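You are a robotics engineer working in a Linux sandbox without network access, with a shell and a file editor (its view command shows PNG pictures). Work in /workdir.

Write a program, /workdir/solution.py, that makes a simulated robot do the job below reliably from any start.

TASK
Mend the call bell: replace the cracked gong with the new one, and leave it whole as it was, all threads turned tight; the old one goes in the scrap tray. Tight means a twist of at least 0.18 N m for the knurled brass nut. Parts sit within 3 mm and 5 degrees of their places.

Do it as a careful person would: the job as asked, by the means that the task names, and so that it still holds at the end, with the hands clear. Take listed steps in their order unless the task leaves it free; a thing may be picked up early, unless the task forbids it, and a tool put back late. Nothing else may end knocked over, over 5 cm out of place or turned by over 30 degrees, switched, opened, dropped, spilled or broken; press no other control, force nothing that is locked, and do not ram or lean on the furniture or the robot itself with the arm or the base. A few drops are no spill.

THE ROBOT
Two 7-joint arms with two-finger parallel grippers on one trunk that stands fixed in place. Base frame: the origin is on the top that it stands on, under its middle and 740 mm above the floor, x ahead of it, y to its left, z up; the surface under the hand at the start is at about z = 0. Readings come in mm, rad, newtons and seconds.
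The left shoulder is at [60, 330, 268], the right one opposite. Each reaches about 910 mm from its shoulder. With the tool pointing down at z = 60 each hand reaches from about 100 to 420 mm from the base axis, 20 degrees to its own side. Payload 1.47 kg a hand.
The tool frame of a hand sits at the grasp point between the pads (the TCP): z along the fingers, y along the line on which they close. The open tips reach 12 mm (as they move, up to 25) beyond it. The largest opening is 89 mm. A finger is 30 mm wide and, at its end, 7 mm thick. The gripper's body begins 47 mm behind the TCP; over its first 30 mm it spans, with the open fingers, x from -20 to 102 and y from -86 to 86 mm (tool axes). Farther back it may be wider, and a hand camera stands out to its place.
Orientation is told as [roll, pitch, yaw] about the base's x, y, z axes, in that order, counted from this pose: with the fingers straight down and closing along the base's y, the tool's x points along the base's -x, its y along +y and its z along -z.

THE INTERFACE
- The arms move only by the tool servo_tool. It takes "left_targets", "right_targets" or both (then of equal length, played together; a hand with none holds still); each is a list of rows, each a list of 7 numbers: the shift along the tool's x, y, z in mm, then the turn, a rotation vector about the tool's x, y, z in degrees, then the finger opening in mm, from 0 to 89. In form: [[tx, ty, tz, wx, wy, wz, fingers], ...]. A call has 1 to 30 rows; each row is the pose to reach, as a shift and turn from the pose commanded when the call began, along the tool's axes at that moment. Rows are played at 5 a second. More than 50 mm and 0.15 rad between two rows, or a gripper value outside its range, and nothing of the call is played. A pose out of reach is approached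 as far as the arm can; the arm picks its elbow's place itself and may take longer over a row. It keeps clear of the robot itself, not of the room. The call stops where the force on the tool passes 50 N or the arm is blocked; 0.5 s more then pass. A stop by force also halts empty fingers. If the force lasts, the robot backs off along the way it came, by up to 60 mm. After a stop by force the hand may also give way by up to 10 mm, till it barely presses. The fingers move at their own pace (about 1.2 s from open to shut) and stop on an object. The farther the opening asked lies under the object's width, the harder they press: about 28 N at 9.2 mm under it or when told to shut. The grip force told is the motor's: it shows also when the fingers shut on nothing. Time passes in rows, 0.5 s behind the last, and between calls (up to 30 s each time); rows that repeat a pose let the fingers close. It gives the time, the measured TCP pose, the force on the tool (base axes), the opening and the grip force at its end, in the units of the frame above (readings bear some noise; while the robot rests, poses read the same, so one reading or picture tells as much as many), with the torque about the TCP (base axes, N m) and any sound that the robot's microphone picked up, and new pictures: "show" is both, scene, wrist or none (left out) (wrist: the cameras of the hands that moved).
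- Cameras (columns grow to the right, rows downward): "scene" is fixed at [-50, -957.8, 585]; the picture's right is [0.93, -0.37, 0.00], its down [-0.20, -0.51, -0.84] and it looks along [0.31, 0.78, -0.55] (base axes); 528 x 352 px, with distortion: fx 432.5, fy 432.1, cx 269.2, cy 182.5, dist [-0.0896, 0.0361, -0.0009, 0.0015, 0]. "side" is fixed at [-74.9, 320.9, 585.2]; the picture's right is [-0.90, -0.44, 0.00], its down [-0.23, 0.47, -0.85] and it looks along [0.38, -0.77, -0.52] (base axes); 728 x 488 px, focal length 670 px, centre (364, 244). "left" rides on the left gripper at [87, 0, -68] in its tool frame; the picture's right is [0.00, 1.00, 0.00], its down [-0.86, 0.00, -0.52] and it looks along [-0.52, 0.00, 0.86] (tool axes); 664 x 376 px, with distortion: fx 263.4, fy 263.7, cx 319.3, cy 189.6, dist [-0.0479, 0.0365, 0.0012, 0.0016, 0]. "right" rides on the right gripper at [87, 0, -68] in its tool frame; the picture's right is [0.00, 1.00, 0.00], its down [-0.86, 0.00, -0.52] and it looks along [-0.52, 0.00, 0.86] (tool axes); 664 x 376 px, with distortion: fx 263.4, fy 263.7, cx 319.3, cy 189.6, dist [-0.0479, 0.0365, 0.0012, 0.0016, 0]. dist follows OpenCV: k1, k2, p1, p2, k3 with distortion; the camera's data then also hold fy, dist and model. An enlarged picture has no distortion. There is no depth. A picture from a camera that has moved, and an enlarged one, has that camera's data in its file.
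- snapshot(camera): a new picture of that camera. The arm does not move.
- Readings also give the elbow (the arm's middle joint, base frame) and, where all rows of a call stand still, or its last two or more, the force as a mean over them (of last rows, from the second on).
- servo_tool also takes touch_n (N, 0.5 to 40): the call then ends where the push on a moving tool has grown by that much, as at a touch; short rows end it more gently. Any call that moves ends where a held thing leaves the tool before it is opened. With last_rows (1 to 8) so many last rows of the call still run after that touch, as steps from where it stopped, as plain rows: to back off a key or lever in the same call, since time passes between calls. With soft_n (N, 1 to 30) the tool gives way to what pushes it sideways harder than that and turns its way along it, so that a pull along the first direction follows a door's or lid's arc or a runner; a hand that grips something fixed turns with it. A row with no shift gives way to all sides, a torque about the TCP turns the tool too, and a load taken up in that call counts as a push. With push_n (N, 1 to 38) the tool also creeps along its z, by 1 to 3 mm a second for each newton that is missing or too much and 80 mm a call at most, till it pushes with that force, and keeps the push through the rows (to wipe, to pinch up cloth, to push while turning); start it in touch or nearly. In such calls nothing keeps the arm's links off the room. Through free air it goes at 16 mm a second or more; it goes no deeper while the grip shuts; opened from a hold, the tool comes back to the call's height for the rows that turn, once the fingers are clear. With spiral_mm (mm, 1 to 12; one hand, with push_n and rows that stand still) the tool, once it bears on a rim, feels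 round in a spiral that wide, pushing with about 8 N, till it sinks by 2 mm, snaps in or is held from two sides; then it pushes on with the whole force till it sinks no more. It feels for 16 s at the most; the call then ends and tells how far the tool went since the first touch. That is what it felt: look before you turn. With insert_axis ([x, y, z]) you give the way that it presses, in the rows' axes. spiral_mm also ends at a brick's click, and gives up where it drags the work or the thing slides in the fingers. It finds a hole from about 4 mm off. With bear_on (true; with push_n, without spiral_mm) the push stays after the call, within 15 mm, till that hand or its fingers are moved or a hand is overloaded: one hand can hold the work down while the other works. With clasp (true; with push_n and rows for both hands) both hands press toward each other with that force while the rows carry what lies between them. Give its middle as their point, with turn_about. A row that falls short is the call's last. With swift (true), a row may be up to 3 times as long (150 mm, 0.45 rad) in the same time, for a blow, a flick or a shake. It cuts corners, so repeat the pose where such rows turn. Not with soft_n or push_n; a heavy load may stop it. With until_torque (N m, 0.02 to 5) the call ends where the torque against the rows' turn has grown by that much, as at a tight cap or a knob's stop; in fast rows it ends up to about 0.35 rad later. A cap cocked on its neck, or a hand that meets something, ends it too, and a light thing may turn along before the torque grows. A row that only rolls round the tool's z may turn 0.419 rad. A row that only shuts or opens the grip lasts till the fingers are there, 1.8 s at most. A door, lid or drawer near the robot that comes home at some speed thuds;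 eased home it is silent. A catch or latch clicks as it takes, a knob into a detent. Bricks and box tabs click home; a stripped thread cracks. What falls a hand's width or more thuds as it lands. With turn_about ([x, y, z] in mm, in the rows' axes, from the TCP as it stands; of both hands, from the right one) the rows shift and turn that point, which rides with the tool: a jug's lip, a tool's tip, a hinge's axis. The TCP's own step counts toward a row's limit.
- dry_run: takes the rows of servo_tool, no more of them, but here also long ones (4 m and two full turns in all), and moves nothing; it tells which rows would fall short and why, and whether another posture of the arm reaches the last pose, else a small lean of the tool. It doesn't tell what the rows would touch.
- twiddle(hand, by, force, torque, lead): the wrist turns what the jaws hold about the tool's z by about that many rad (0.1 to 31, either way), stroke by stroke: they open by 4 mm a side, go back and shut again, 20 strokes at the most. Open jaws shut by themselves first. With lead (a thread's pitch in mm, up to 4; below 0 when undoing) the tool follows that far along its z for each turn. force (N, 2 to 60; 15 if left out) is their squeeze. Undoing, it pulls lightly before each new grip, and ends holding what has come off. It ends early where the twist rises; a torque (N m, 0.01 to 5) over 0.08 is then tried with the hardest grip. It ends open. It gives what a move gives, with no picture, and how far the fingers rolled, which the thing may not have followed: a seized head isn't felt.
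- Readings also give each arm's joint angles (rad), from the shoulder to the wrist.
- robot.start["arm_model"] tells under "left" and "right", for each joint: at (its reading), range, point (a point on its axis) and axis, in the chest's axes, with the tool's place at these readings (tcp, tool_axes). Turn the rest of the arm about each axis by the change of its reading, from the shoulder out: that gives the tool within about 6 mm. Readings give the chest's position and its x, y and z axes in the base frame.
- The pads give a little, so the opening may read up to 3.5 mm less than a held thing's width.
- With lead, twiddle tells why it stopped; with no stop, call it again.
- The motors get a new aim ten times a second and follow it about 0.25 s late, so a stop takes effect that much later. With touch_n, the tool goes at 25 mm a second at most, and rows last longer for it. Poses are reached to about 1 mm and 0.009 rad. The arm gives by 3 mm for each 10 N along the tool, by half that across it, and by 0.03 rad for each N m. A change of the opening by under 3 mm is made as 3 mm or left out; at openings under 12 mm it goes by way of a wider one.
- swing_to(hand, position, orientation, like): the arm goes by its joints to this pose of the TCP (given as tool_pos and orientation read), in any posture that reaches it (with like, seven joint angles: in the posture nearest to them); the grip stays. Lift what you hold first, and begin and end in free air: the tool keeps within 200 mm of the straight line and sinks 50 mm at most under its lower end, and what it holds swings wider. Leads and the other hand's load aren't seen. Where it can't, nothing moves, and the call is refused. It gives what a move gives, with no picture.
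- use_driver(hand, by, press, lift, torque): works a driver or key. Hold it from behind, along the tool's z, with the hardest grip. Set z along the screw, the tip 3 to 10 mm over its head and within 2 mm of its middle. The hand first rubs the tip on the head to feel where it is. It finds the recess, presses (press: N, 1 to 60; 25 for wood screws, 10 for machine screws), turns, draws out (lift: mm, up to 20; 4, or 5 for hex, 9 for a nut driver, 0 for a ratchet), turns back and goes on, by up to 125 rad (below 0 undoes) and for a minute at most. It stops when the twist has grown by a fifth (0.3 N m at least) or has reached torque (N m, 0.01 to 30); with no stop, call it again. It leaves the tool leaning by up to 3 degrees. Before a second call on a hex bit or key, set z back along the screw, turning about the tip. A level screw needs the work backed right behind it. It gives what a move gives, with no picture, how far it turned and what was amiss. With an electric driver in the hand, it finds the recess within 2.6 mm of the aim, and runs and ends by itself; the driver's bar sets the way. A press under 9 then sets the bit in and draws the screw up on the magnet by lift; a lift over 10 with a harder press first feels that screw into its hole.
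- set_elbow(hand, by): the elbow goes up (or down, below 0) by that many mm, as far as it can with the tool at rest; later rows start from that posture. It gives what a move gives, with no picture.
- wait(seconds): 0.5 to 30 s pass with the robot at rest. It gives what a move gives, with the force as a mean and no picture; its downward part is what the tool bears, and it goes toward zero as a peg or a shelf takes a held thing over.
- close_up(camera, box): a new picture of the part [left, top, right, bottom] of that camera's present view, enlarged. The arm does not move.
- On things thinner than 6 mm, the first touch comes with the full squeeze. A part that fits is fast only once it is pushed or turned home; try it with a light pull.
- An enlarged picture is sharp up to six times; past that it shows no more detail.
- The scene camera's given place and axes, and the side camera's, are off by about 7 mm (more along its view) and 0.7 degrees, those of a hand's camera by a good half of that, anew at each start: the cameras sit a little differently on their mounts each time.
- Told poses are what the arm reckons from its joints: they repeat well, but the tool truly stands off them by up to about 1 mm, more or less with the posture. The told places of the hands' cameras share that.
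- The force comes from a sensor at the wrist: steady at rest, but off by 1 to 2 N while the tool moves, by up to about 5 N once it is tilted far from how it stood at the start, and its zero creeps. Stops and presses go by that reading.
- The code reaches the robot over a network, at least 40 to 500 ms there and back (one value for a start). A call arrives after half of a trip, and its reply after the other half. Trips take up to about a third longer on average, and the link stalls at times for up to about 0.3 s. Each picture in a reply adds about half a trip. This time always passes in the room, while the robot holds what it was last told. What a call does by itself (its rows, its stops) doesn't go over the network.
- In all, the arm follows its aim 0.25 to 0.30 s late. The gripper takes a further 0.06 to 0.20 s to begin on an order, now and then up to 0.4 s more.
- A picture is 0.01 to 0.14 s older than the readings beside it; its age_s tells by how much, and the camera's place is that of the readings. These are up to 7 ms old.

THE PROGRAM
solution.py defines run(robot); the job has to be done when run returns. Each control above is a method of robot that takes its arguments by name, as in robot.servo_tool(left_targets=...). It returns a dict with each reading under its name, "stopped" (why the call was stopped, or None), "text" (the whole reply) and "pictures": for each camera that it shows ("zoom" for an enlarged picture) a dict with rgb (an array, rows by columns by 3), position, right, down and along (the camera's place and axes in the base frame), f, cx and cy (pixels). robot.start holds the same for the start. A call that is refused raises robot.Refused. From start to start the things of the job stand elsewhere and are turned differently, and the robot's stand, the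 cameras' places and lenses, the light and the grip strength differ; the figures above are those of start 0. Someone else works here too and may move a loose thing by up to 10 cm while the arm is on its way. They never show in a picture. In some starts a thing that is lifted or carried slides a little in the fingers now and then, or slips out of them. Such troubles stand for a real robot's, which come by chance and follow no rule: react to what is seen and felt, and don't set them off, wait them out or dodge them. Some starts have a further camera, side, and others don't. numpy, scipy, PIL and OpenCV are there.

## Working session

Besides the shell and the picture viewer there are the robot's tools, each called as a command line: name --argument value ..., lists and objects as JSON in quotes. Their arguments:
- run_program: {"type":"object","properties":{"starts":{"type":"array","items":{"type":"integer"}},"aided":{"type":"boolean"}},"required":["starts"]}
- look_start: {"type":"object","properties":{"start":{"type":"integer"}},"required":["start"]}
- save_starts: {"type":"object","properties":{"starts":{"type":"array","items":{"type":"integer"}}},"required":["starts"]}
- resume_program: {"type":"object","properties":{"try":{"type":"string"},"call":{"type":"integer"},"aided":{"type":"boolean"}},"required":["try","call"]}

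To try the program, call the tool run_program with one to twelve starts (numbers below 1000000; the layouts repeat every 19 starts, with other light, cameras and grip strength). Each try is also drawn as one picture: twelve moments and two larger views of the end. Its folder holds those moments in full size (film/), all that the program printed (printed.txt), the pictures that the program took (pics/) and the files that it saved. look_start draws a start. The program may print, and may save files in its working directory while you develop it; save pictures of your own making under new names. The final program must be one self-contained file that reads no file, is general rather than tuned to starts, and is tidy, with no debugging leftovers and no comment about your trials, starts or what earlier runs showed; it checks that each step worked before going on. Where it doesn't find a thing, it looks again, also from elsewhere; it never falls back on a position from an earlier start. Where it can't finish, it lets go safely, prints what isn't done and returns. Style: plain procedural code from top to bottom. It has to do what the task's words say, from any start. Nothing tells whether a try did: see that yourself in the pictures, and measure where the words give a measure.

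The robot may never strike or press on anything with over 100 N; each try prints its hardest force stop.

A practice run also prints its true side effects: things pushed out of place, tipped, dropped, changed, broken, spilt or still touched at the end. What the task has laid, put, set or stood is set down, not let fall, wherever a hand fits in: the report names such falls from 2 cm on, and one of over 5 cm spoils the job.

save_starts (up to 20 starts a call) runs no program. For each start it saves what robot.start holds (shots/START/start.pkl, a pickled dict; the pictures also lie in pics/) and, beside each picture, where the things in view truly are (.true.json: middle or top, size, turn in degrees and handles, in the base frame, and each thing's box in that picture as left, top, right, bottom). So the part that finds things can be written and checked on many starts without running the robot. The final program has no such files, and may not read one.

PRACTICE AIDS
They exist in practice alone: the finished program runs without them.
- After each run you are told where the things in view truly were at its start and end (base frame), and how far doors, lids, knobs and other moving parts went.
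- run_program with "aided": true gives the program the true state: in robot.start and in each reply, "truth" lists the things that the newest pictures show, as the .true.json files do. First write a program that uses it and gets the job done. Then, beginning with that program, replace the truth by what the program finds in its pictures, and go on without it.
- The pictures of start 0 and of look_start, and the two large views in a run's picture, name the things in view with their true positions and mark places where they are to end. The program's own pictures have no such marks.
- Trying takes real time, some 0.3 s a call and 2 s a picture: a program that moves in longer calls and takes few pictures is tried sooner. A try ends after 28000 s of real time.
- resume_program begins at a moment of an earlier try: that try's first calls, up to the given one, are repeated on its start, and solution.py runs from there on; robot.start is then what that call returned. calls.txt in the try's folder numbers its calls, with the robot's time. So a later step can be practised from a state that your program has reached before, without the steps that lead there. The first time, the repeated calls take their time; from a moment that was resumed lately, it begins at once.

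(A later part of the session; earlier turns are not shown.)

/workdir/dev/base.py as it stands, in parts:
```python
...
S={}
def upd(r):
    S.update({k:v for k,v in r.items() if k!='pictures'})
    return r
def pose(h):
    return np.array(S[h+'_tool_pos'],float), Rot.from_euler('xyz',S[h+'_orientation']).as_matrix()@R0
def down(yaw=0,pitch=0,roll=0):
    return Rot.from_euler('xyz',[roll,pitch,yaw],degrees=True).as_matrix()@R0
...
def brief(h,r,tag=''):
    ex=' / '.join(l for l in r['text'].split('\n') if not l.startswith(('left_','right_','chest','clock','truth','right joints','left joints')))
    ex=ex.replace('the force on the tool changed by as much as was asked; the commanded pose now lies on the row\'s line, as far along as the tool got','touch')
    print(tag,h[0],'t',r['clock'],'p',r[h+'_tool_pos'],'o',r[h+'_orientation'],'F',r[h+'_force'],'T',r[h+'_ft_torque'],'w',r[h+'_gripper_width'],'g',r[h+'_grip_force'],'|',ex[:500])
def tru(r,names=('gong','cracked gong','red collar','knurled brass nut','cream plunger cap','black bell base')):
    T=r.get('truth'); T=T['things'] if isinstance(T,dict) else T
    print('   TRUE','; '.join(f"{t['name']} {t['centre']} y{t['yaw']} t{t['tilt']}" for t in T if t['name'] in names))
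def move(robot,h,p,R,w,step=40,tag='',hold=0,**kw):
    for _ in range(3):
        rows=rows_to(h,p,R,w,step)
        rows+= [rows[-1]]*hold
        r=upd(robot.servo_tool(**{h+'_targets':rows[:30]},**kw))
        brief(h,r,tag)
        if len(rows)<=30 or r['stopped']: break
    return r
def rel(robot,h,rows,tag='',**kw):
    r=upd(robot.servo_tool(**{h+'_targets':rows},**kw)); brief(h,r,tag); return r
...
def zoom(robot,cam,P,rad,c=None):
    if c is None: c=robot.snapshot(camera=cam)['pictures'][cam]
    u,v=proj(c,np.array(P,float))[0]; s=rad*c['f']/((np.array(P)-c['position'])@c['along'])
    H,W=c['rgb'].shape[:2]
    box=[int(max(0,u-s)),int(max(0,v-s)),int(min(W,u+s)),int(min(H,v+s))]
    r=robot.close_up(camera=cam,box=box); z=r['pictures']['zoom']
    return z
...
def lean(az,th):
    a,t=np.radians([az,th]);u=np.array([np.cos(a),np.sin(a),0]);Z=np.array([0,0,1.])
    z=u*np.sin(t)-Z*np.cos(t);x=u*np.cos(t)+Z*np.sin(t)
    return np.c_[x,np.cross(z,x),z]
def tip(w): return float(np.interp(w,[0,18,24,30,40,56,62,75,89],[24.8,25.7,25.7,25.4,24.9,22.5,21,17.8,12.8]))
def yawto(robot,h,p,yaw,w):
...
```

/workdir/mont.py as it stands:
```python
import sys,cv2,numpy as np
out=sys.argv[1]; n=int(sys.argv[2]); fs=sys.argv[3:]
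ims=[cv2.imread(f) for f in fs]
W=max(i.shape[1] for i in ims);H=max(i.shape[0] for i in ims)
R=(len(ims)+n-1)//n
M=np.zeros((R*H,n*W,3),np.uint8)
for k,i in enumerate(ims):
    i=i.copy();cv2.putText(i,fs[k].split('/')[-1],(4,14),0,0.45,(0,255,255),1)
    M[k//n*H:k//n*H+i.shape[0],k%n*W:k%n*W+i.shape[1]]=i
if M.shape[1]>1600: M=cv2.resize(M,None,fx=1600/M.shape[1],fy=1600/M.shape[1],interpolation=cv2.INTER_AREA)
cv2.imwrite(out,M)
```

```bash
cd /workdir
cat > dev/e10.py <<'E'
def run(robot):
    upd(robot.start)
    B=np.array([269,-430.7,0.])
    h,o='right','left'
    Rw=down(95);Z=np.array([0,0,1.])
    N=np.array([370.3,-410.1,0.]);C=np.array([330,-519.3,0.]);K=np.array([369.3,-470.2,0.])
    def get(P,z,wo,wg):
        p,R=pose(h);move(robot,h,[p[0],p[1],120],Rw,max(wo,S[h+'_gripper_width']),step=20)
        move(robot,h,P+Z*120,Rw,wo);r=move(robot,h,P+Z*(z+25),Rw,wo,show='wrist');tru(r);move(robot,h,P+Z*z,Rw,wo,step=5,hold=1,tag='AT')
        rel(robot,h,[[0,0,0,0,0,0,wg]]*2,tag='GRIP')
        move(robot,h,P+Z*115,Rw,wg,step=20)
        r=move(robot,h,B+Z*115,Rw,wg,hold=2,show='wrist',tag='OVER');tru(r)
    rel(robot,h,[[0,0,0,0,0,0,70]]*2)
    get(C,27.5,40,10)
    move(robot,h,B+Z*106,Rw,10,step=5,hold=1,tag='OVER')
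    r=move(robot,h,B+Z*70,Rw,10,step=2,touch_n=4,tag='INS',show='wrist');tru(r)
    rel(robot,h,[[0,0,0,0,0,0,40]]*2)
    get(N,27,40,10)
    move(robot,h,B+Z*106,Rw,10,step=5,hold=1,tag='OVER')
    r=move(robot,h,B+Z*80,Rw,10,step=1.5,touch_n=4,tag='INS',show='wrist');tru(r)
    for k in range(4):
        r=upd(robot.twiddle(hand=h,by=[6,31,31,31][k],force=25,lead=1.25,torque=0.25)); brief(h,r,'TW')
        r=robot.snapshot(camera='scene');tru(r)
        if S['stopped']: break
    zoom(robot,'scene',B+Z*50,50)
E
cat dev/base.py dev/e10.py > solution.py
```

```text
(no output)
```

resume_program --try "runs/011_start1" --call 150 --aided true

```text
start 1: the program ran to its end; ended at 687 s after 30 calls; force stops 0; side effects: none; picture: runs/012_start1/film.png
truly, at the start (base frame, mm): gong middle [264.0, -218.0, 13.0], turned -156.0 degrees; red collar middle [270.0, -430.0, 51.0], turned -90.0 degrees; knurled brass nut middle [270.0, -430.0, 61.0], turned -90.0 degrees; cream plunger cap middle [270.0, -430.0, 77.0], turned -90.0 degrees; cracked gong middle [270.0, -430.0, 34.0], turned -90.0 degrees; scrap top [298.0, -643.0, 4.0], turned -105.0 degrees; brown cover frame middle [300.0, -55.0, 5.0], turned -3.0 degrees; green fuse carrier middle [390.0, 100.0, 11.0], turned -91.0 degrees; red lens middle [310.0, 75.0, 6.0], turned -90.0 degrees; scrap tray middle [298.0, -643.0, 15.0], turned -105.0 degrees; brown fan knob middle [195.0, 75.0, 7.0], turned -92.0 degrees; switch board leaflet middle [569.0, 300.0, 133.0], turned -90.0 degrees
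truly, at the end (base frame, mm): gong middle [268.0, -428.0, 34.0], turned -79.0 degrees; red collar middle [269.0, -428.0, 51.0], turned -14.0 degrees; knurled brass nut middle [269.0, -428.0, 61.0], turned 163.0 degrees; cream plunger cap middle [369.0, -470.0, 7.0], turned -88.0 degrees; cracked gong middle [297.0, -643.0, 17.0], turned -108.0 degrees; scrap top [298.0, -643.0, 4.0], turned -105.0 degrees; black bell base middle [269.0, -428.0, 40.0], turned -13.0 degrees; brown cover frame middle [300.0, -55.0, 5.0], turned -3.0 degrees; red lens middle [310.0, 75.0, 6.0], turned -90.0 degrees; scrap tray middle [298.0, -643.0, 15.0], turned -105.0 degrees; green fuse carrier middle [390.0, 100.0, 11.0], turned -91.0 degrees; brown fan knob middle [195.0, 75.0, 7.0], turned -92.0 degrees; call bell leaflet middle [560.0, -521.0, 133.0], turned -90.0 degrees; switch board leaflet middle [569.0, 300.0, 133.0], turned -90.0 degrees
 nut [269.0, -431.0, 93.0] y95.0 t0; cream plunger cap [369.0, -470.0, 7.0] y-88.0 t0; cracked gong [297.0, -643.0, 17.0] y-108.0 t0; black bell base [269.0, -431.0, 40.0] y-88.0 t0
OVER r t 454.8 p [269.0, -430.5, 105.8] o [0.003, -0.002, 1.66] F [-0.2, 0.2, -0.1] T [-0.05, -0.04, 0.0] w 24.8 g 27.9 | 
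INS r t 458.1 p [269.0, -430.6, 90.2] o [-0.004, 0.002, 1.66] F [0.2, 0.2, 0.2] T [-0.08, 0.09, 0.0] w 24.8 g 28.2 | stopped in row 13 (right hand): touch
   TRUE gong [269.0, -430.0, 34.0] y-153.0 t0; red collar [269.0, -430.0, 52.0] y-87.0 t0; knurled brass nut [269.0, -431.0, 68.0] y95.0 t0; cream plunger cap [369.0, -470.0, 7.0] y-88.0 t0; cracked gong [297.0, -643.0, 17.0] y-108.0 t0; black bell base [269.0, -431.0, 40.0] y-88.0 t0
TW r t 487.0 p [269.1, -430.8, 88.3] o [0.0, 0.009, 1.936] F [0.0, 0.3, 0.0] T [-0.05, 0.0, 0.0] w 38.0 g 0.0 | fingers rolled: 6.004 / strokes: 4
   TRUE gong [269.0, -430.0, 34.0] y-153.0 t0; red collar [269.0, -430.0, 52.0] y-87.0 t0; knurled brass nut [269.0, -431.0, 67.0] y111.0 t0; cream plunger cap [369.0, -470.0, 7.0] y-88.0 t0; cracked gong [297.0, -643.0, 17.0] y-108.0 t0; black bell base [269.0, -431.0, 40.0] y-88.0 t0
TW r t 553.3 p [269.4, -429.0, 84.9] o [-0.018, 0.0, -0.522] F [0.0, 0.4, 0.2] T [-0.06, 0.0, -0.01] w 38.0 g 0.1 | fingers rolled: 18.151 / strokes: 7
   TRUE gong [269.0, -429.0, 34.0] y-154.0 t0; red collar [270.0, -429.0, 52.0] y-88.0 t0; knurled brass nut [269.0, -429.0, 64.0] y150.0 t0; cream plunger cap [369.0, -470.0, 7.0] y-88.0 t0; cracked gong [297.0, -643.0, 17.0] y-108.0 t0; black bell base [269.0, -429.0, 40.0] y-88.0 t0
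TW r t 617.1 p [268.7, -429.5, 83.0] o [-0.007, 0.009, -0.36] F [-0.1, 0.2, -0.1] T [-0.02, -0.02, 0.01] w 38.0 g 0.0 | fingers rolled: 15.533 / strokes: 6
   TRUE gong [269.0, -430.0, 34.0] y97.0 t0; red collar [269.0, -430.0, 51.0] y163.0 t0; knurled brass nut [269.0, -430.0, 61.0] y-18.0 t0; cream plunger cap [369.0, -470.0, 7.0] y-88.0 t0; cracked gong [297.0, -643.0, 17.0] y-108.0 t0; black bell base [269.0, -430.0, 40.0] y162.0 t0
TW r t 685.7 p [269.0, -428.1, 83.0] o [-0.002, 0.014, -0.354] F [0.2, 0.4, 0.0] T [-0.06, 0.03, 0.02] w 38.0 g 0.0 | fingers rolled: 15.708 / strokes: 6
   TRUE gong [268.0, -428.0, 34.0] y-79.0 t0; red collar [269.0, -428.0, 51.0] y-14.0 t0; knurled brass nut [269.0, -428.0, 61.0] y163.0 t0; cream plunger cap [369.0, -470.0, 7.0] y-88.0 t0; cracked gong [297.0, -643.0, 17.0] y-108.0 t0; black bell base [269.0, -428.0, 40.0] y-13.0 t0
```

```bash
cd /workdir; d=$(ls -d runs/* | tail -1); echo $d; grep -E "^(AT|GRIP|INS)|reach" $d/printed.txt | cut -c1-170; tail -9 $d/calls.txt | tr '\n' ';'
```

```text
runs/012_start1
AT r t 428.2 p [330.2, -519.9, 28.1] o [-0.004, 0.001, 1.656] F [-0.3, 0.3, -0.1] T [-0.06, -0.04, -0.01] w 39.6 g 0.1 | 
GRIP r t 430.0 p [330.3, -519.9, 28.0] o [-0.004, 0.001, 1.656] F [-0.4, 0.3, -0.1] T [-0.05, -0.06, -0.01] w 21.2 g 27.9 | 
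INS r t 439.4 p [269.7, -431.3, 75.1] o [0.002, -0.002, 1.655] F [-0.5, 0.4, 0.8] T [-0.07, -0.03, -0.02] w 21.2 g 27.5 | stopped in row 18 (right hand): touch
AT r t 447.8 p [370.7, -410.9, 26.8] o [0.0, 0.0, 1.66] F [0.1, 0.3, 0.3] T [-0.06, 0.02, -0.01] w 40.0 g 0.1 | 
GRIP r t 449.7 p [370.5, -410.8, 26.6] o [0.0, 0.0, 1.66] F [-0.1, 0.3, 0.3] T [-0.05, 0.02, 0.0] w 24.8 g 27.7 | 
INS r t 458.1 p [269.0, -430.6, 90.2] o [-0.004, 0.002, 1.66] F [0.2, 0.2, 0.2] T [-0.08, 0.09, 0.0] w 24.8 g 28.2 | stopped in row 13 (right hand): touch
172 487.4 s snapshot;173 553.3 s twiddle;174 553.6 s snapshot;175 617.1 s twiddle;176 617.4 s snapshot;177 685.7 s twiddle;178 686.0 s snapshot;179 686.4 s snapshot;180 686.8 s close_up;
```

```bash
cd /workdir
cat > dev/e11.py <<'E'
def run(robot):
    upd(robot.start)
    B=np.array([268.8,-428.1,0.])
    h,o='right','left';Z=np.array([0,0,1.])
    yawto(robot,h,B+Z*83,150,38)
    move(robot,h,B+Z*83,down(150),38,hold=1)
    rel(robot,h,[[0,0,0,0,0,0,10]]*2,tag='GRIP')
    N=('knurled brass nut','black bell base')
    for k in range(4):
        r=rel(robot,h,[[0,0,0,0,0,1.5,10]]*4,tag='FREE')
    tru(robot.snapshot(camera='scene'),N)
    r=rel(robot,h,[[0,0,0,0,0,-1,10]]*3,tag='BACK')
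    for k in range(4):
        r=rel(robot,h,[[0,0,1.5,0,0,0,10]]*3,tag='PRESS')
    for k in range(25):
        r=rel(robot,h,[[0,0,0,0,0,2,10]]*4,tag='TURN')
        if k%5==4: tru(robot.snapshot(camera='scene'),N)
E
cat dev/base.py dev/e11.py > solution.py
```

```text
(no output)
```

resume_program --try "runs/012_start1" --call 180 --aided true

```text
start 1: the program ran to its end; ended at 752 s after 43 calls; force stops 0; side effects: cb nut is still touched; picture: runs/013_start1/film.png
truly, at the start (base frame, mm): gong middle [264.0, -218.0, 13.0], turned -156.0 degrees; red collar middle [270.0, -430.0, 51.0], turned -90.0 degrees; knurled brass nut middle [270.0, -430.0, 61.0], turned -90.0 degrees; cream plunger cap middle [270.0, -430.0, 77.0], turned -90.0 degrees; cracked gong middle [270.0, -430.0, 34.0], turned -90.0 degrees; scrap top [298.0, -643.0, 4.0], turned -105.0 degrees; brown cover frame middle [300.0, -55.0, 5.0], turned -3.0 degrees; green fuse carrier middle [390.0, 100.0, 11.0], turned -91.0 degrees; red lens middle [310.0, 75.0, 6.0], turned -90.0 degrees; scrap tray middle [298.0, -643.0, 15.0], turned -105.0 degrees; brown fan knob middle [195.0, 75.0, 7.0], turned -92.0 degrees; switch board leaflet middle [569.0, 300.0, 133.0], turned -90.0 degrees
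truly, at the end (base frame, mm): gong middle [268.0, -427.0, 34.0], turned -85.0 degrees; red collar middle [269.0, -427.0, 51.0], turned -22.0 degrees; knurled brass nut middle [269.0, -428.0, 61.0], turned 155.0 degrees; cream plunger cap middle [369.0, -470.0, 7.0], turned -88.0 degrees; cracked gong middle [297.0, -643.0, 17.0], turned -108.0 degrees; scrap top [298.0, -643.0, 4.0], turned -105.0 degrees; black bell base middle [269.0, -428.0, 40.0], turned -17.0 degrees; brown cover frame middle [300.0, -55.0, 5.0], turned -3.0 degrees; scrap tray middle [298.0, -643.0, 15.0], turned -105.0 degrees; green fuse carrier middle [390.0, 100.0, 11.0], turned -91.0 degrees; brown fan knob middle [195.0, 75.0, 7.0], turned -92.0 degrees; call bell leaflet middle [560.0, -521.0, 133.0], turned -90.0 degrees; switch board leaflet middle [569.0, 300.0, 133.0], turned -90.0 degrees
5, 0.05] w 25.3 g 27.7 | 
TURN r t 724.2 p [270.5, -429.4, 80.3] o [0.006, 0.0, 2.217] F [-1.7, -2.3, 8.1] T [-0.12, 0.1, -0.02] w 25.3 g 27.8 | 
TURN r t 725.8 p [270.2, -429.4, 80.1] o [0.002, 0.004, 2.189] F [-1.4, -3.2, 5.5] T [-0.08, 0.07, 0.09] w 24.8 g 27.8 | 
   TRUE knurled brass nut [269.0, -428.0, 61.0] y159.0 t0; black bell base [269.0, -428.0, 40.0] y-15.0 t0
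TURN r t 727.8 p [270.2, -429.3, 79.9] o [0.003, 0.0, 2.156] F [-1.8, -3.6, 5.8] T [-0.1, -0.01, 0.16] w 24.8 g 27.7 | 
TURN r t 729.4 p [270.0, -429.2, 79.9] o [0.002, 0.002, 2.126] F [0.1, -0.2, 5.6] T [-0.06, -0.05, 0.21] w 24.8 g 27.9 | 
TURN r t 731.0 p [270.0, -429.2, 79.8] o [0.002, -0.002, 2.088] F [-0.3, 0.2, 6.2] T [-0.06, -0.08, 0.28] w 25.3 g 27.7 | 
TURN r t 732.6 p [269.8, -429.1, 79.7] o [0.0, 0.002, 2.052] F [-0.6, 0.8, 6.0] T [-0.09, -0.04, 0.23] w 25.3 g 28.1 | 
TURN r t 734.2 p [270.1, -429.2, 79.6] o [0.004, -0.002, 2.016] F [-1.0, 0.5, 6.5] T [-0.06, 0.16, 0.25] w 25.3 g 27.9 | 
   TRUE knurled brass nut [269.0, -428.0, 61.0] y157.0 t0; black bell base [269.0, -428.0, 40.0] y-16.0 t0
TURN r t 736.2 p [270.0, -428.8, 79.5] o [0.002, 0.002, 1.984] F [-1.1, -2.7, 5.4] T [-0.11, 0.11, 0.21] w 25.5 g 28.0 | 
TURN r t 737.8 p [270.0, -428.9, 79.3] o [0.002, -0.001, 1.944] F [-1.0, 0.2, 4.9] T [0.0, 0.04, 0.19] w 25.5 g 27.6 | 
TURN r t 739.4 p [269.9, -428.9, 79.1] o [0.002, 0.0, 1.916] F [-0.8, 0.3, 4.6] T [-0.04, 0.04, 0.2] w 25.5 g 27.5 | 
TURN r t 741.0 p [269.7, -428.8, 78.9] o [0.0, 0.002, 1.88] F [-0.4, 0.3, 4.2] T [-0.02, 0.05, 0.2] w 25.5 g 27.8 | 
TURN r t 742.6 p [269.8, -428.9, 78.6] o [0.004, -0.002, 1.841] F [-0.6, 0.4, 4.5] T [-0.03, 0.05, 0.2] w 26.0 g 28.2 | 
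   TRUE knurled brass nut [269.0, -428.0, 61.0] y155.0 t0; black bell base [269.0, -428.0, 40.0] y-17.0 t0
TURN r t 744.6 p [269.7, -428.8, 78.4] o [0.002, 0.0, 1.809] F [-0.4, 0.4, 4.2] T [-0.02, 0.08, 0.18] w 26.0 g 28.4 | 
TURN r t 746.2 p [269.5, -429.1, 78.0] o [0.0, 0.004, 1.77] F [2.6, -0.4, 2.0] T [-0.07, -0.02, 0.17] w 26.0 g 28.0 | 
TURN r t 747.9 p [269.4, -428.8, 77.9] o [0.0, 0.0, 1.732] F [2.8, -0.9, 2.3] T [-0.03, 0.02, 0.16] w 26.0 g 27.9 | 
TURN r t 749.5 p [269.4, -428.3, 77.9] o [0.0, -0.004, 1.696] F [2.8, -1.0, 2.4] T [-0.04, -0.11, 0.14] w 26.0 g 27.8 | 
TURN r t 751.0 p [269.3, -427.9, 77.9] o [-0.004, -0.002, 1.663] F [3.0, 0.3, 2.7] T [-0.02, -0.03, 0.14] w 25.5 g 27.2 | 
   TRUE knurled brass nut [269.0, -428.0, 61.0] y155.0 t0; black bell base [269.0, -428.0, 40.0] y-17.0 t0
```

```bash
cd /workdir; d=$(ls -d runs/* | tail -1); echo $d; head -27 $d/printed.txt | sed 's/ o \[[^,]*,[^,]*,/ yaw/' | cut -c1-150
```

```text
runs/013_start1
 r t 692.2 p [268.9, -428.1, 83.4] yaw 2.615] F [0.2, 0.2, 0.3] T [-0.04, 0.04, 0.0] w 38.0 g 0.0 | 
 r t 693.6 p [268.9, -428.3, 83.3] yaw 2.62] F [0.1, 0.3, 0.3] T [-0.04, 0.02, 0.01] w 38.0 g 0.0 | 
GRIP r t 695.4 p [269.0, -428.2, 83.3] yaw 2.621] F [0.5, 1.2, 0.3] T [-0.04, 0.02, 0.03] w 26.0 g 28.1 | 
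FREE r t 697.0 p [269.0, -428.2, 83.3] yaw 2.599] F [0.2, 0.3, 0.1] T [-0.09, 0.05, 0.15] w 26.0 g 27.6 | 
FREE r t 698.7 p [269.0, -428.2, 83.3] yaw 2.576] F [0.0, 0.2, 0.2] T [-0.05, 0.01, 0.16] w 26.0 g 27.3 | 
FREE r t 700.2 p [269.0, -428.1, 83.2] yaw 2.543] F [0.2, 0.6, 0.4] T [-0.02, 0.03, 0.17] w 26.0 g 27.7 | 
FREE r t 701.8 p [269.0, -428.0, 83.2] yaw 2.522] F [0.0, 0.4, 0.0] T [-0.03, -0.01, 0.18] w 26.0 g 27.8 | 
   TRUE knurled brass nut [269.0, -428.0, 61.0] y159.0 t0; black bell base [269.0, -428.0, 40.0] y-15.0 t0
BACK r t 703.6 p [269.0, -428.0, 83.2] yaw 2.526] F [0.1, 0.6, 0.0] T [-0.07, 0.01, -0.11] w 26.0 g 27.6 | 
PRESS r t 705.0 p [269.0, -428.0, 83.2] yaw 2.528] F [-2.5, 1.9, 5.8] T [-0.07, 0.07, -0.04] w 26.0 g 28.2 | 
PRESS r t 706.4 p [269.1, -428.0, 83.2] yaw 2.528] F [-3.9, 2.6, 8.6] T [-0.07, 0.11, -0.02] w 26.0 g 27.7 | 
PRESS r t 707.8 p [269.1, -428.1, 83.2] yaw 2.529] F [-6.6, 3.6, 14.1] T [-0.01, 0.12, 0.03] w 26.0 g 28.3 | 
PRESS r t 709.2 p [269.3, -428.2, 82.9] yaw 2.531] F [-7.1, 3.9, 16.2] T [0.0, 0.17, 0.05] w 26.0 g 27.3 | 
TURN r t 710.9 p [269.5, -428.5, 82.1] yaw 2.497] F [-6.8, 2.9, 14.5] T [-0.03, 0.19, 0.1] w 26.0 g 28.0 | 
TURN r t 712.5 p [269.7, -428.7, 81.9] yaw 2.466] F [-4.2, 1.9, 11.8] T [-0.01, 0.14, 0.13] w 26.0 g 27.5 | 
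TURN r t 714.1 p [269.9, -428.8, 81.7] yaw 2.435] F [-4.0, 2.1, 11.9] T [-0.01, 0.12, 0.11] w 26.0 g 27.7 | 
TURN r t 715.7 p [270.3, -428.9, 81.5] yaw 2.397] F [-1.4, 1.7, 10.4] T [-0.04, 0.12, 0.08] w 26.0 g 27.9 | 
TURN r t 717.4 p [270.4, -429.1, 81.3] yaw 2.363] F [-0.3, 0.9, 8.1] T [-0.03, 0.05, 0.13] w 25.5 g 27.7 | 
   TRUE knurled brass nut [269.0, -428.0, 61.0] y159.0 t0; black bell base [269.0, -428.0, 40.0] y-15.0 t0
TURN r t 719.3 p [270.4, -429.1, 81.1] yaw 2.328] F [-0.8, 0.5, 8.2] T [-0.05, 0.07, 0.12] w 25.5 g 28.3 | 
TURN r t 721.0 p [270.5, -429.3, 80.8] yaw 2.294] F [-0.5, 0.6, 8.0] T [-0.08, 0.04, 0.08] w 25.5 g 28.1 | 
TURN r t 722.6 p [270.4, -429.4, 80.6] yaw 2.257] F [-0.8, 0.8, 8.2] T [-0.07, 0.05, 0.05] w 25.3 g 27.7 | 
TURN r t 724.2 p [270.5, -429.4, 80.3] yaw 2.217] F [-1.7, -2.3, 8.1] T [-0.12, 0.1, -0.02] w 25.3 g 27.8 | 
TURN r t 725.8 p [270.2, -429.4, 80.1] yaw 2.189] F [-1.4, -3.2, 5.5] T [-0.08, 0.07, 0.09] w 24.8 g 27.8 | 
   TRUE knurled brass nut [269.0, -428.0, 61.0] y159.0 t0; black bell base [269.0, -428.0, 40.0] y-15.0 t0
TURN r t 727.8 p [270.2, -429.3, 79.9] yaw 2.156] F [-1.8, -3.6, 5.8] T [-0.1, -0.01, 0.16] w 24.8 g 27.7 | 
TURN r t 729.4 p [270.0, -429.2, 79.9] yaw 2.126] F [0.1, -0.2, 5.6] T [-0.06, -0.05, 0.21] w 24.8 g 27.9 | 
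```

```bash
cd /workdir
cat > dev/e12.py <<'E'
def run(robot):
    upd(robot.start)
    h,o='right','left';Z=np.array([0,0,1.])
    N=('knurled brass nut','black bell base','gong')
    r=upd(robot.twiddle(hand=h,by=31,force=25,lead=1.25,torque=0.08)); brief(h,r,'TW')
    tru(robot.snapshot(camera='scene'),N)
    B=pose(h)[0]*[1,1,0]
    yawto(robot,h,B+Z*83,95,38)
    move(robot,h,B+Z*125,down(95),38);move(robot,h,B+[0,-40,160],down(95),38)
    az=-85;u=np.array([np.cos(np.radians(az)),np.sin(np.radians(az)),0])
    R=lean(az,68);W=64
    def tcp(c): return c+15*R[:,0]-tip(W)*R[:,2]
    move(robot,o,tcp(B-u*180+[0,0,70]),R,W)
    move(robot,o,tcp(B-u*70+[0,0,35]),R,W)
    r=move(robot,o,tcp(B-u*15+[0,0,22]),R,W,step=15,hold=2,show='wrist')
    F0=np.array(r[o+'_force'])
    move(robot,o,tcp(B-u*15+[0,0,0]),R,W,step=1,touch_n=3)
    for k in range(6):
        F=np.array(S[o+'_force'])-F0
        d=R.T@[F[0]*0.3,F[1]*0.15,np.clip((F[2]-18)*0.6,-5,5)]
        r=rel(robot,o,[[*d,0,0,0,W]]*3,tag='HOLD')
    move(robot,h,B+Z*125,down(95),38)
    move(robot,h,B+Z*83,down(95),38,step=5,touch_n=5)
    for sg in (1,-1):
        r=robot.dry_run(**{h+'_targets':[[0,0,0,0,0,sg*5*k,38] for k in range(1,20)]});print(r['text'][:400],[k for k in r])
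    tru(robot.snapshot(camera='scene'),N)
E
cat dev/base.py dev/e12.py > solution.py
```

```text
(no output)
```

resume_program --try "runs/012_start1" --call 174 --aided true

```text
start 1: the program ran to its end; ended at 655 s after 20 calls; force stops 0; side effects: cb base is still touched; cb gong is still touched; picture: runs/014_start1/film.png
truly, at the start (base frame, mm): gong middle [264.0, -218.0, 13.0], turned -156.0 degrees; red collar middle [270.0, -430.0, 51.0], turned -90.0 degrees; knurled brass nut middle [270.0, -430.0, 61.0], turned -90.0 degrees; cream plunger cap middle [270.0, -430.0, 77.0], turned -90.0 degrees; cracked gong middle [270.0, -430.0, 34.0], turned -90.0 degrees; scrap top [298.0, -643.0, 4.0], turned -105.0 degrees; brown cover frame middle [300.0, -55.0, 5.0], turned -3.0 degrees; green fuse carrier middle [390.0, 100.0, 11.0], turned -91.0 degrees; red lens middle [310.0, 75.0, 6.0], turned -90.0 degrees; scrap tray middle [298.0, -643.0, 15.0], turned -105.0 degrees; brown fan knob middle [195.0, 75.0, 7.0], turned -92.0 degrees; switch board leaflet middle [569.0, 300.0, 133.0], turned -90.0 degrees
truly, at the end (base frame, mm): gong middle [269.0, -430.0, 34.0], turned -154.0 degrees; red collar middle [270.0, -430.0, 51.0], turned -88.0 degrees; knurled brass nut middle [270.0, -430.0, 61.0], turned 96.0 degrees; cream plunger cap middle [369.0, -470.0, 7.0], turned -88.0 degrees; cracked gong middle [297.0, -643.0, 17.0], turned -108.0 degrees; scrap top [298.0, -643.0, 4.0], turned -105.0 degrees; black bell base middle [270.0, -430.0, 39.0], turned -89.0 degrees; scrap tray middle [298.0, -643.0, 15.0], turned -105.0 degrees; call bell leaflet middle [560.0, -521.0, 133.0], turned -90.0 degrees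; brown cover frame middle [300.0, -55.0, 5.0], turned -3.0 degrees
TW r t 624.5 p [269.3, -429.5, 81.7] o [0.024, -0.005, 2.781] F [-0.1, 0.7, -0.1] T [-0.1, -0.03, 0.01] w 37.5 g 0.1 | fingers rolled: 12.846 / strokes: 7 / stopped: the twist at the wrist rose to the torque asked for
   TRUE gong [269.0, -429.0, 34.0] y-154.0 t0; knurled brass nut [269.0, -430.0, 61.0] y95.0 t0; black bell base [269.0, -430.0, 40.0] y-89.0 t0
 r t 627.5 p [269.2, -429.0, 82.9] o [0.004, 0.002, 1.653] F [-0.1, 0.5, -0.1] T [-0.07, -0.02, 0.01] w 37.5 g 0.1 | 
 r t 628.8 p [268.8, -430.0, 124.9] o [0.002, 0.0, 1.655] F [-0.4, 0.6, -0.2] T [-0.07, -0.02, 0.0] w 37.5 g 0.2 | 
 r t 630.1 p [269.7, -469.9, 160.1] o [-0.005, -0.003, 1.66] F [0.0, 0.1, 0.2] T [-0.02, -0.01, 0.0] w 37.5 g 0.0 | 
 l t 633.0 p [252.2, -235.8, 91.5] o [-0.002, 1.184, 1.657] F [0.5, 0.2, 0.0] T [-0.01, 0.06, 0.0] w 64.4 g 0.1 | 
 l t 634.4 p [261.7, -346.4, 56.2] o [0.002, 1.184, 1.656] F [0.4, 0.3, -0.3] T [-0.05, 0.05, 0.01] w 64.4 g 0.1 | 
 l t 636.4 p [267.2, -400.6, 45.0] o [-0.005, 1.196, 1.658] F [0.2, 0.3, -0.2] T [-0.04, 0.04, 0.04] w 64.4 g 0.1 | 
 l t 639.6 p [267.4, -401.0, 35.8] o [-0.004, 1.196, 1.66] F [0.2, 0.0, 0.5] T [0.02, 0.07, 0.0] w 64.4 g 0.1 | stopped in row 11 (left hand): touch
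HOLD l t 641.7 p [269.2, -401.5, 36.5] o [0.002, 1.194, 1.661] F [2.3, -1.3, 4.6] T [-0.13, 0.14, 0.15] w 62.1 g 0.0 | 
HOLD l t 643.8 p [269.6, -404.1, 35.6] o [0.019, 1.204, 1.672] F [0.7, 1.4, 9.5] T [-0.12, 0.29, -0.07] w 64.4 g 1.4 | 
HOLD l t 645.8 p [269.6, -403.6, 36.0] o [0.007, 1.211, 1.658] F [-1.9, 8.2, 17.2] T [-0.15, 0.2, -0.11] w 61.6 g 4.0 | 
HOLD l t 647.2 p [269.3, -403.5, 36.0] o [0.007, 1.213, 1.658] F [-0.7, 5.0, 16.7] T [-0.19, 0.18, 0.04] w 61.6 g 4.8 | 
HOLD l t 648.5 p [269.3, -403.5, 36.0] o [0.007, 1.213, 1.658] F [-0.8, 5.8, 16.9] T [-0.18, 0.24, -0.14] w 61.6 g 4.8 | 
HOLD l t 649.9 p [269.3, -403.4, 36.0] o [0.007, 1.216, 1.658] F [0.4, 2.6, 16.8] T [-0.23, 0.24, -0.15] w 61.6 g 4.7 | 
 r t 651.1 p [269.2, -428.8, 124.8] o [-0.002, 0.002, 1.66] F [-0.2, 0.1, 0.0] T [0.0, -0.03, 0.01] w 37.5 g 0.0 | 
 r t 653.8 p [269.4, -429.7, 83.2] o [-0.002, -0.002, 1.66] F [0.2, 0.1, 0.3] T [-0.02, 0.03, 0.0] w 37.5 g 0.1 | 
every row is in reach ['stopped', 'text', 'every row is in reach', 'truth', 'pictures']
every row is in reach ['stopped', 'text', 'every row is in reach', 'truth', 'pictures']
   TRUE gong [269.0, -430.0, 34.0] y-154.0 t0; knurled brass nut [270.0, -430.0, 61.0] y96.0 t0; black bell base [270.0, -430.0, 39.0] y-89.0 t0
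```

```bash
cd /workdir; d=$(ls -d runs/* | tail -1); echo $d; head -13 $d/printed.txt | cut -c1-250; tail -1 $d/calls.txt
```

```text
runs/014_start1
TW r t 624.5 p [269.3, -429.5, 81.7] o [0.024, -0.005, 2.781] F [-0.1, 0.7, -0.1] T [-0.1, -0.03, 0.01] w 37.5 g 0.1 | fingers rolled: 12.846 / strokes: 7 / stopped: the twist at the wrist rose to the torque asked for
   TRUE gong [269.0, -429.0, 34.0] y-154.0 t0; knurled brass nut [269.0, -430.0, 61.0] y95.0 t0; black bell base [269.0, -430.0, 40.0] y-89.0 t0
 r t 627.5 p [269.2, -429.0, 82.9] o [0.004, 0.002, 1.653] F [-0.1, 0.5, -0.1] T [-0.07, -0.02, 0.01] w 37.5 g 0.1 | 
 r t 628.8 p [268.8, -430.0, 124.9] o [0.002, 0.0, 1.655] F [-0.4, 0.6, -0.2] T [-0.07, -0.02, 0.0] w 37.5 g 0.2 | 
 r t 630.1 p [269.7, -469.9, 160.1] o [-0.005, -0.003, 1.66] F [0.0, 0.1, 0.2] T [-0.02, -0.01, 0.0] w 37.5 g 0.0 | 
 l t 633.0 p [252.2, -235.8, 91.5] o [-0.002, 1.184, 1.657] F [0.5, 0.2, 0.0] T [-0.01, 0.06, 0.0] w 64.4 g 0.1 | 
 l t 634.4 p [261.7, -346.4, 56.2] o [0.002, 1.184, 1.656] F [0.4, 0.3, -0.3] T [-0.05, 0.05, 0.01] w 64.4 g 0.1 | 
 l t 636.4 p [267.2, -400.6, 45.0] o [-0.005, 1.196, 1.658] F [0.2, 0.3, -0.2] T [-0.04, 0.04, 0.04] w 64.4 g 0.1 | 
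 l t 639.6 p [267.4, -401.0, 35.8] o [-0.004, 1.196, 1.66] F [0.2, 0.0, 0.5] T [0.02, 0.07, 0.0] w 64.4 g 0.1 | stopped in row 11 (left hand): touch
HOLD l t 641.7 p [269.2, -401.5, 36.5] o [0.002, 1.194, 1.661] F [2.3, -1.3, 4.6] T [-0.13, 0.14, 0.15] w 62.1 g 0.0 | 
HOLD l t 643.8 p [269.6, -404.1, 35.6] o [0.019, 1.204, 1.672] F [0.7, 1.4, 9.5] T [-0.12, 0.29, -0.07] w 64.4 g 1.4 | 
HOLD l t 645.8 p [269.6, -403.6, 36.0] o [0.007, 1.211, 1.658] F [-1.9, 8.2, 17.2] T [-0.15, 0.2, -0.11] w 61.6 g 4.0 | 
HOLD l t 647.2 p [269.3, -403.5, 36.0] o [0.007, 1.213, 1.658] F [-0.7, 5.0, 16.7] T [-0.19, 0.18, 0.04] w 61.6 g 4.8 | 
194 654.7 s snapshot
```

```bash
cd /workdir
cat > dev/e13.py <<'E'
def run(robot):
    upd(robot.start)
    h,o='right','left';Z=np.array([0,0,1.])
    N=('knurled brass nut','black bell base','gong')
    upd(robot.wait(seconds=0.5))
    B=np.array([269.6,-429.8,0])
    for sg in (1,-1):
        rel(robot,h,[[0,0,0,0,0,sg*2*k,37.5] for k in range(1,25)],touch_n=3,tag='RANGE')
        move(robot,h,B+Z*83,down(95),37.5)
    move(robot,h,B+Z*83,down(105),37.5)
    rel(robot,h,[[0,0,0,0,0,0,0]]*2,tag='GRIP')
    for k in range(14):
        r=rel(robot,h,[[0,0,0,0,0,1.5,0]]*4,tag='TURN')
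        if k%5==3: tru(robot.snapshot(camera='scene'),N)
    zoom(robot,'side',B+Z*100,110)
    zoom(robot,'left',B+Z*60,50)
E
cat dev/base.py dev/e13.py > solution.py
```

```text
(no output)
```

resume_program --try "runs/014_start1" --call 194 --aided true

```text
start 1: the program ran to its end; ended at 701 s after 28 calls; force stops 0; side effects: cb base is still touched; cb gong is still touched; cb nut is still touched; picture: runs/015_start1/film.png
truly, at the start (base frame, mm): gong middle [264.0, -218.0, 13.0], turned -156.0 degrees; red collar middle [270.0, -430.0, 51.0], turned -90.0 degrees; knurled brass nut middle [270.0, -430.0, 61.0], turned -90.0 degrees; cream plunger cap middle [270.0, -430.0, 77.0], turned -90.0 degrees; cracked gong middle [270.0, -430.0, 34.0], turned -90.0 degrees; scrap top [298.0, -643.0, 4.0], turned -105.0 degrees; brown cover frame middle [300.0, -55.0, 5.0], turned -3.0 degrees; green fuse carrier middle [390.0, 100.0, 11.0], turned -91.0 degrees; red lens middle [310.0, 75.0, 6.0], turned -90.0 degrees; scrap tray middle [298.0, -643.0, 15.0], turned -105.0 degrees; brown fan knob middle [195.0, 75.0, 7.0], turned -92.0 degrees; switch board leaflet middle [569.0, 300.0, 133.0], turned -90.0 degrees
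truly, at the end (base frame, mm): gong middle [269.0, -430.0, 34.0], turned -154.0 degrees; red collar middle [270.0, -430.0, 51.0], turned -89.0 degrees; knurled brass nut middle [270.0, -430.0, 61.0], turned 93.0 degrees; cream plunger cap middle [369.0, -470.0, 7.0], turned -88.0 degrees; cracked gong middle [297.0, -643.0, 17.0], turned -108.0 degrees; scrap top [298.0, -643.0, 4.0], turned -105.0 degrees; black bell base middle [270.0, -430.0, 39.0], turned -89.0 degrees; scrap tray middle [298.0, -643.0, 15.0], turned -105.0 degrees; call bell leaflet middle [560.0, -521.0, 133.0], turned -90.0 degrees; brown cover frame middle [300.0, -55.0, 5.0], turned -3.0 degrees
 0.03, 0.01] w 37.5 g 0.1 | 
 r t 671.7 p [269.8, -429.5, 83.1] o [0.0, 0.0, 1.66] F [-0.1, 0.2, -0.1] T [-0.04, -0.01, 0.01] w 37.5 g 0.0 | 
 r t 672.9 p [269.5, -430.4, 83.2] o [0.0, 0.0, 1.836] F [0.1, 0.4, -0.2] T [-0.07, 0.01, 0.0] w 37.5 g 0.2 | 
GRIP r t 674.7 p [269.7, -430.3, 83.4] o [0.0, 0.002, 1.835] F [1.5, 1.0, 0.0] T [-0.04, -0.01, 0.0] w 25.5 g 28.0 | 
TURN r t 676.3 p [269.8, -430.5, 83.4] o [0.0, 0.002, 1.812] F [-0.8, 0.0, 2.4] T [-0.01, -0.02, 0.1] w 25.5 g 27.4 | 
TURN r t 677.9 p [269.8, -430.3, 83.4] o [0.002, -0.002, 1.78] F [0.2, 0.6, 3.2] T [-0.07, 0.04, 0.08] w 25.3 g 28.2 | 
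TURN r t 679.5 p [269.7, -430.2, 83.3] o [0.002, -0.002, 1.752] F [0.1, 0.6, 3.2] T [-0.05, 0.02, 0.02] w 25.3 g 27.9 | 
TURN r t 681.2 p [269.7, -430.0, 83.3] o [0.0, -0.003, 1.73] F [0.1, 0.9, 0.4] T [-0.05, -0.02, -0.03] w 25.3 g 28.3 | 
   TRUE gong [269.0, -430.0, 34.0] y-154.0 t0; knurled brass nut [270.0, -430.0, 61.0] y96.0 t0; black bell base [270.0, -430.0, 39.0] y-89.0 t0
TURN r t 683.2 p [269.7, -430.0, 83.3] o [0.0, -0.004, 1.705] F [0.1, 0.4, 0.0] T [-0.01, -0.01, 0.06] w 24.8 g 27.3 | 
TURN r t 684.8 p [269.7, -430.0, 83.3] o [0.0, -0.004, 1.683] F [0.6, 0.5, 0.1] T [-0.04, 0.07, 0.13] w 24.8 g 28.1 | 
TURN r t 686.6 p [269.7, -429.9, 83.3] o [-0.002, -0.002, 1.657] F [0.3, 0.4, -0.2] T [-0.08, 0.06, 0.22] w 24.8 g 27.7 | 
TURN r t 688.2 p [269.8, -429.8, 83.5] o [0.0, -0.002, 1.634] F [0.0, 0.6, 0.0] T [-0.06, -0.05, 0.25] w 24.8 g 27.7 | 
TURN r t 689.9 p [269.8, -429.6, 83.5] o [-0.002, -0.002, 1.607] F [-1.1, 0.7, 0.5] T [-0.06, -0.16, 0.24] w 25.3 g 28.1 | 
   TRUE gong [269.0, -430.0, 34.0] y-154.0 t0; knurled brass nut [270.0, -430.0, 61.0] y95.0 t0; black bell base [270.0, -430.0, 39.0] y-89.0 t0
TURN r t 691.9 p [269.7, -429.8, 83.5] o [-0.004, -0.003, 1.586] F [0.3, 3.5, 0.8] T [-0.04, -0.21, 0.29] w 25.3 g 27.8 | 
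TURN r t 693.5 p [269.9, -429.8, 83.5] o [0.003, -0.007, 1.557] F [-0.5, 0.6, -0.2] T [-0.06, -0.13, 0.3] w 25.3 g 27.5 | 
TURN r t 695.0 p [270.0, -429.8, 83.5] o [0.004, -0.007, 1.525] F [1.2, 0.0, 0.1] T [0.02, 0.18, 0.24] w 25.3 g 27.9 | 
TURN r t 696.6 p [269.9, -430.0, 83.5] o [0.004, -0.009, 1.505] F [2.8, 3.0, 0.2] T [0.08, 0.14, 0.22] w 25.5 g 28.2 | 
TURN r t 698.2 p [269.9, -429.9, 83.5] o [0.003, -0.005, 1.471] F [-0.3, 0.9, 0.1] T [-0.02, 0.04, 0.26] w 25.5 g 28.4 | 
   TRUE gong [269.0, -430.0, 34.0] y-154.0 t0; knurled brass nut [270.0, -430.0, 61.0] y93.0 t0; black bell base [270.0, -430.0, 39.0] y-89.0 t0
```

```bash
cd /workdir; d=$(ls -d runs/* | tail -1); echo $d; head -8 $d/printed.txt | cut -c1-250; tail -1 $d/calls.txt;python3 mont.py pics/m.png 2 $(ls $d/pics/*zoom*.png | tail -2)
```

```text
runs/015_start1
RANGE r t 661.7 p [268.9, -430.3, 83.5] o [0.002, -0.002, 0.82] F [0.2, 0.6, 0.2] T [-0.09, 0.02, 0.0] w 37.5 g 0.0 | 
 r t 663.9 p [270.0, -429.6, 83.0] o [0.0, 0.0, 1.66] F [0.2, 0.3, -0.3] T [-0.04, 0.03, 0.0] w 37.5 g 0.1 | 
RANGE r t 669.5 p [270.1, -429.5, 82.6] o [0.003, 0.002, 2.492] F [0.2, 0.4, 0.1] T [-0.05, 0.03, 0.01] w 37.5 g 0.1 | 
 r t 671.7 p [269.8, -429.5, 83.1] o [0.0, 0.0, 1.66] F [-0.1, 0.2, -0.1] T [-0.04, -0.01, 0.01] w 37.5 g 0.0 | 
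 r t 672.9 p [269.5, -430.4, 83.2] o [0.0, 0.0, 1.836] F [0.1, 0.4, -0.2] T [-0.07, 0.01, 0.0] w 37.5 g 0.2 | 
GRIP r t 674.7 p [269.7, -430.3, 83.4] o [0.0, 0.002, 1.835] F [1.5, 1.0, 0.0] T [-0.04, -0.01, 0.0] w 25.5 g 28.0 | 
TURN r t 676.3 p [269.8, -430.5, 83.4] o [0.0, 0.002, 1.812] F [-0.8, 0.0, 2.4] T [-0.01, -0.02, 0.1] w 25.5 g 27.4 | 
TURN r t 677.9 p [269.8, -430.3, 83.4] o [0.002, -0.002, 1.78] F [0.2, 0.6, 3.2] T [-0.07, 0.04, 0.08] w 25.3 g 28.2 | 
222 700.3 s close_up
```

View /workdir/pics/m.png

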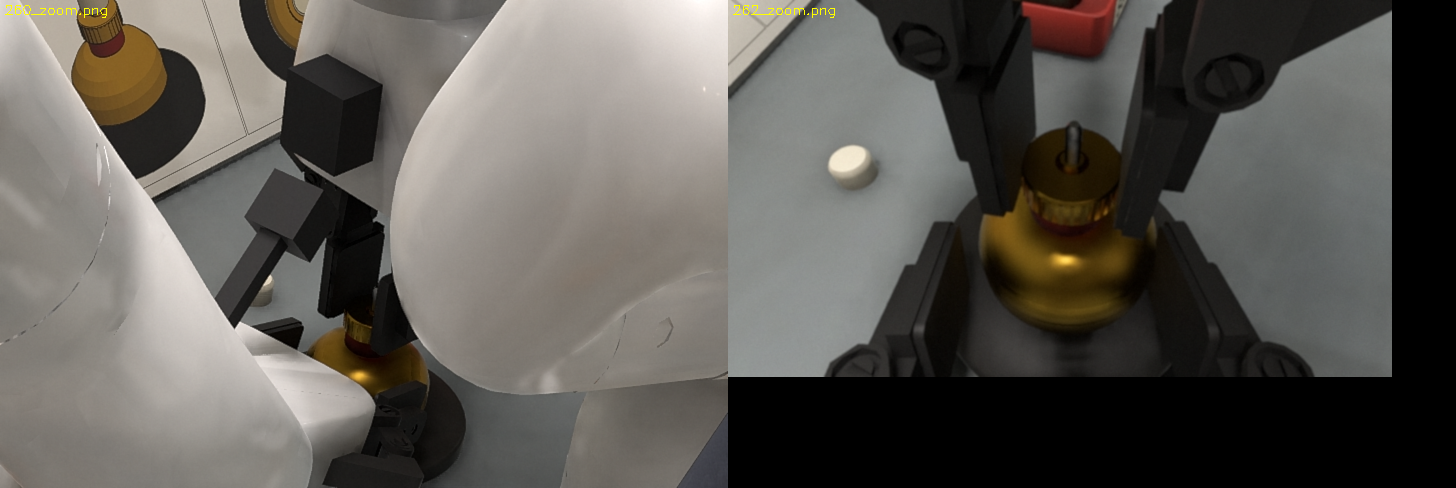

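```bash
cd /workdir
cat > dev/e14.py <<'E'
def run(robot):
    upd(robot.start)
    h,o='right','left';Z=np.array([0,0,1.])
    N=('knurled brass nut','black bell base','cream plunger cap')
    upd(robot.wait(seconds=0.5))
    B=np.array([269.7,-429.9,0]);Rw=down(95);K=np.array([369.3,-470.2,0.])
    rel(robot,h,[[0,0,0,0,0,0,38]]*2)
    move(robot,h,B+Z*120,Rw,38,step=15)
    move(robot,h,K+Z*120,Rw,38);move(robot,h,K+Z*45,Rw,38);move(robot,h,K+Z*28.5,Rw,38,step=5,hold=1,tag='AT')
    rel(robot,h,[[0,0,0,0,0,0,0]]*2,tag='GRIP')
    move(robot,h,K+Z*120,Rw,0);move(robot,h,B+Z*118,Rw,0,hold=1);move(robot,h,B+Z*112,Rw,0,hold=1,tag='OVER')
    r=move(robot,h,B+Z*95,Rw,0,step=1,touch_n=3,tag='INS',show='scene');tru(r,N)
    for k in range(6):
        r=rel(robot,h,[[0,0,1.5,0,0,0,0]]*3,tag='PUSH')
    tru(robot.snapshot(camera='scene'),N)
    zoom(robot,'left',B+Z*70,30)
    rel(robot,h,[[0,0,-6,0,0,0,0]]*2)
    rel(robot,h,[[0,0,0,0,0,0,38]]*2)
    move(robot,h,B+Z*83,down(88),38,step=5,hold=1)
    rel(robot,h,[[0,0,0,0,0,0,0]]*2,tag='GRIP')
    for k in range(12):
        r=rel(robot,h,[[0,0,0,0,0,-1.5,0]]*4,tag='TURN')
        if k%4==3: tru(robot.snapshot(camera='scene'),N[:1])
E
cat dev/base.py dev/e14.py > solution.py
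```

```text
(no output)
```

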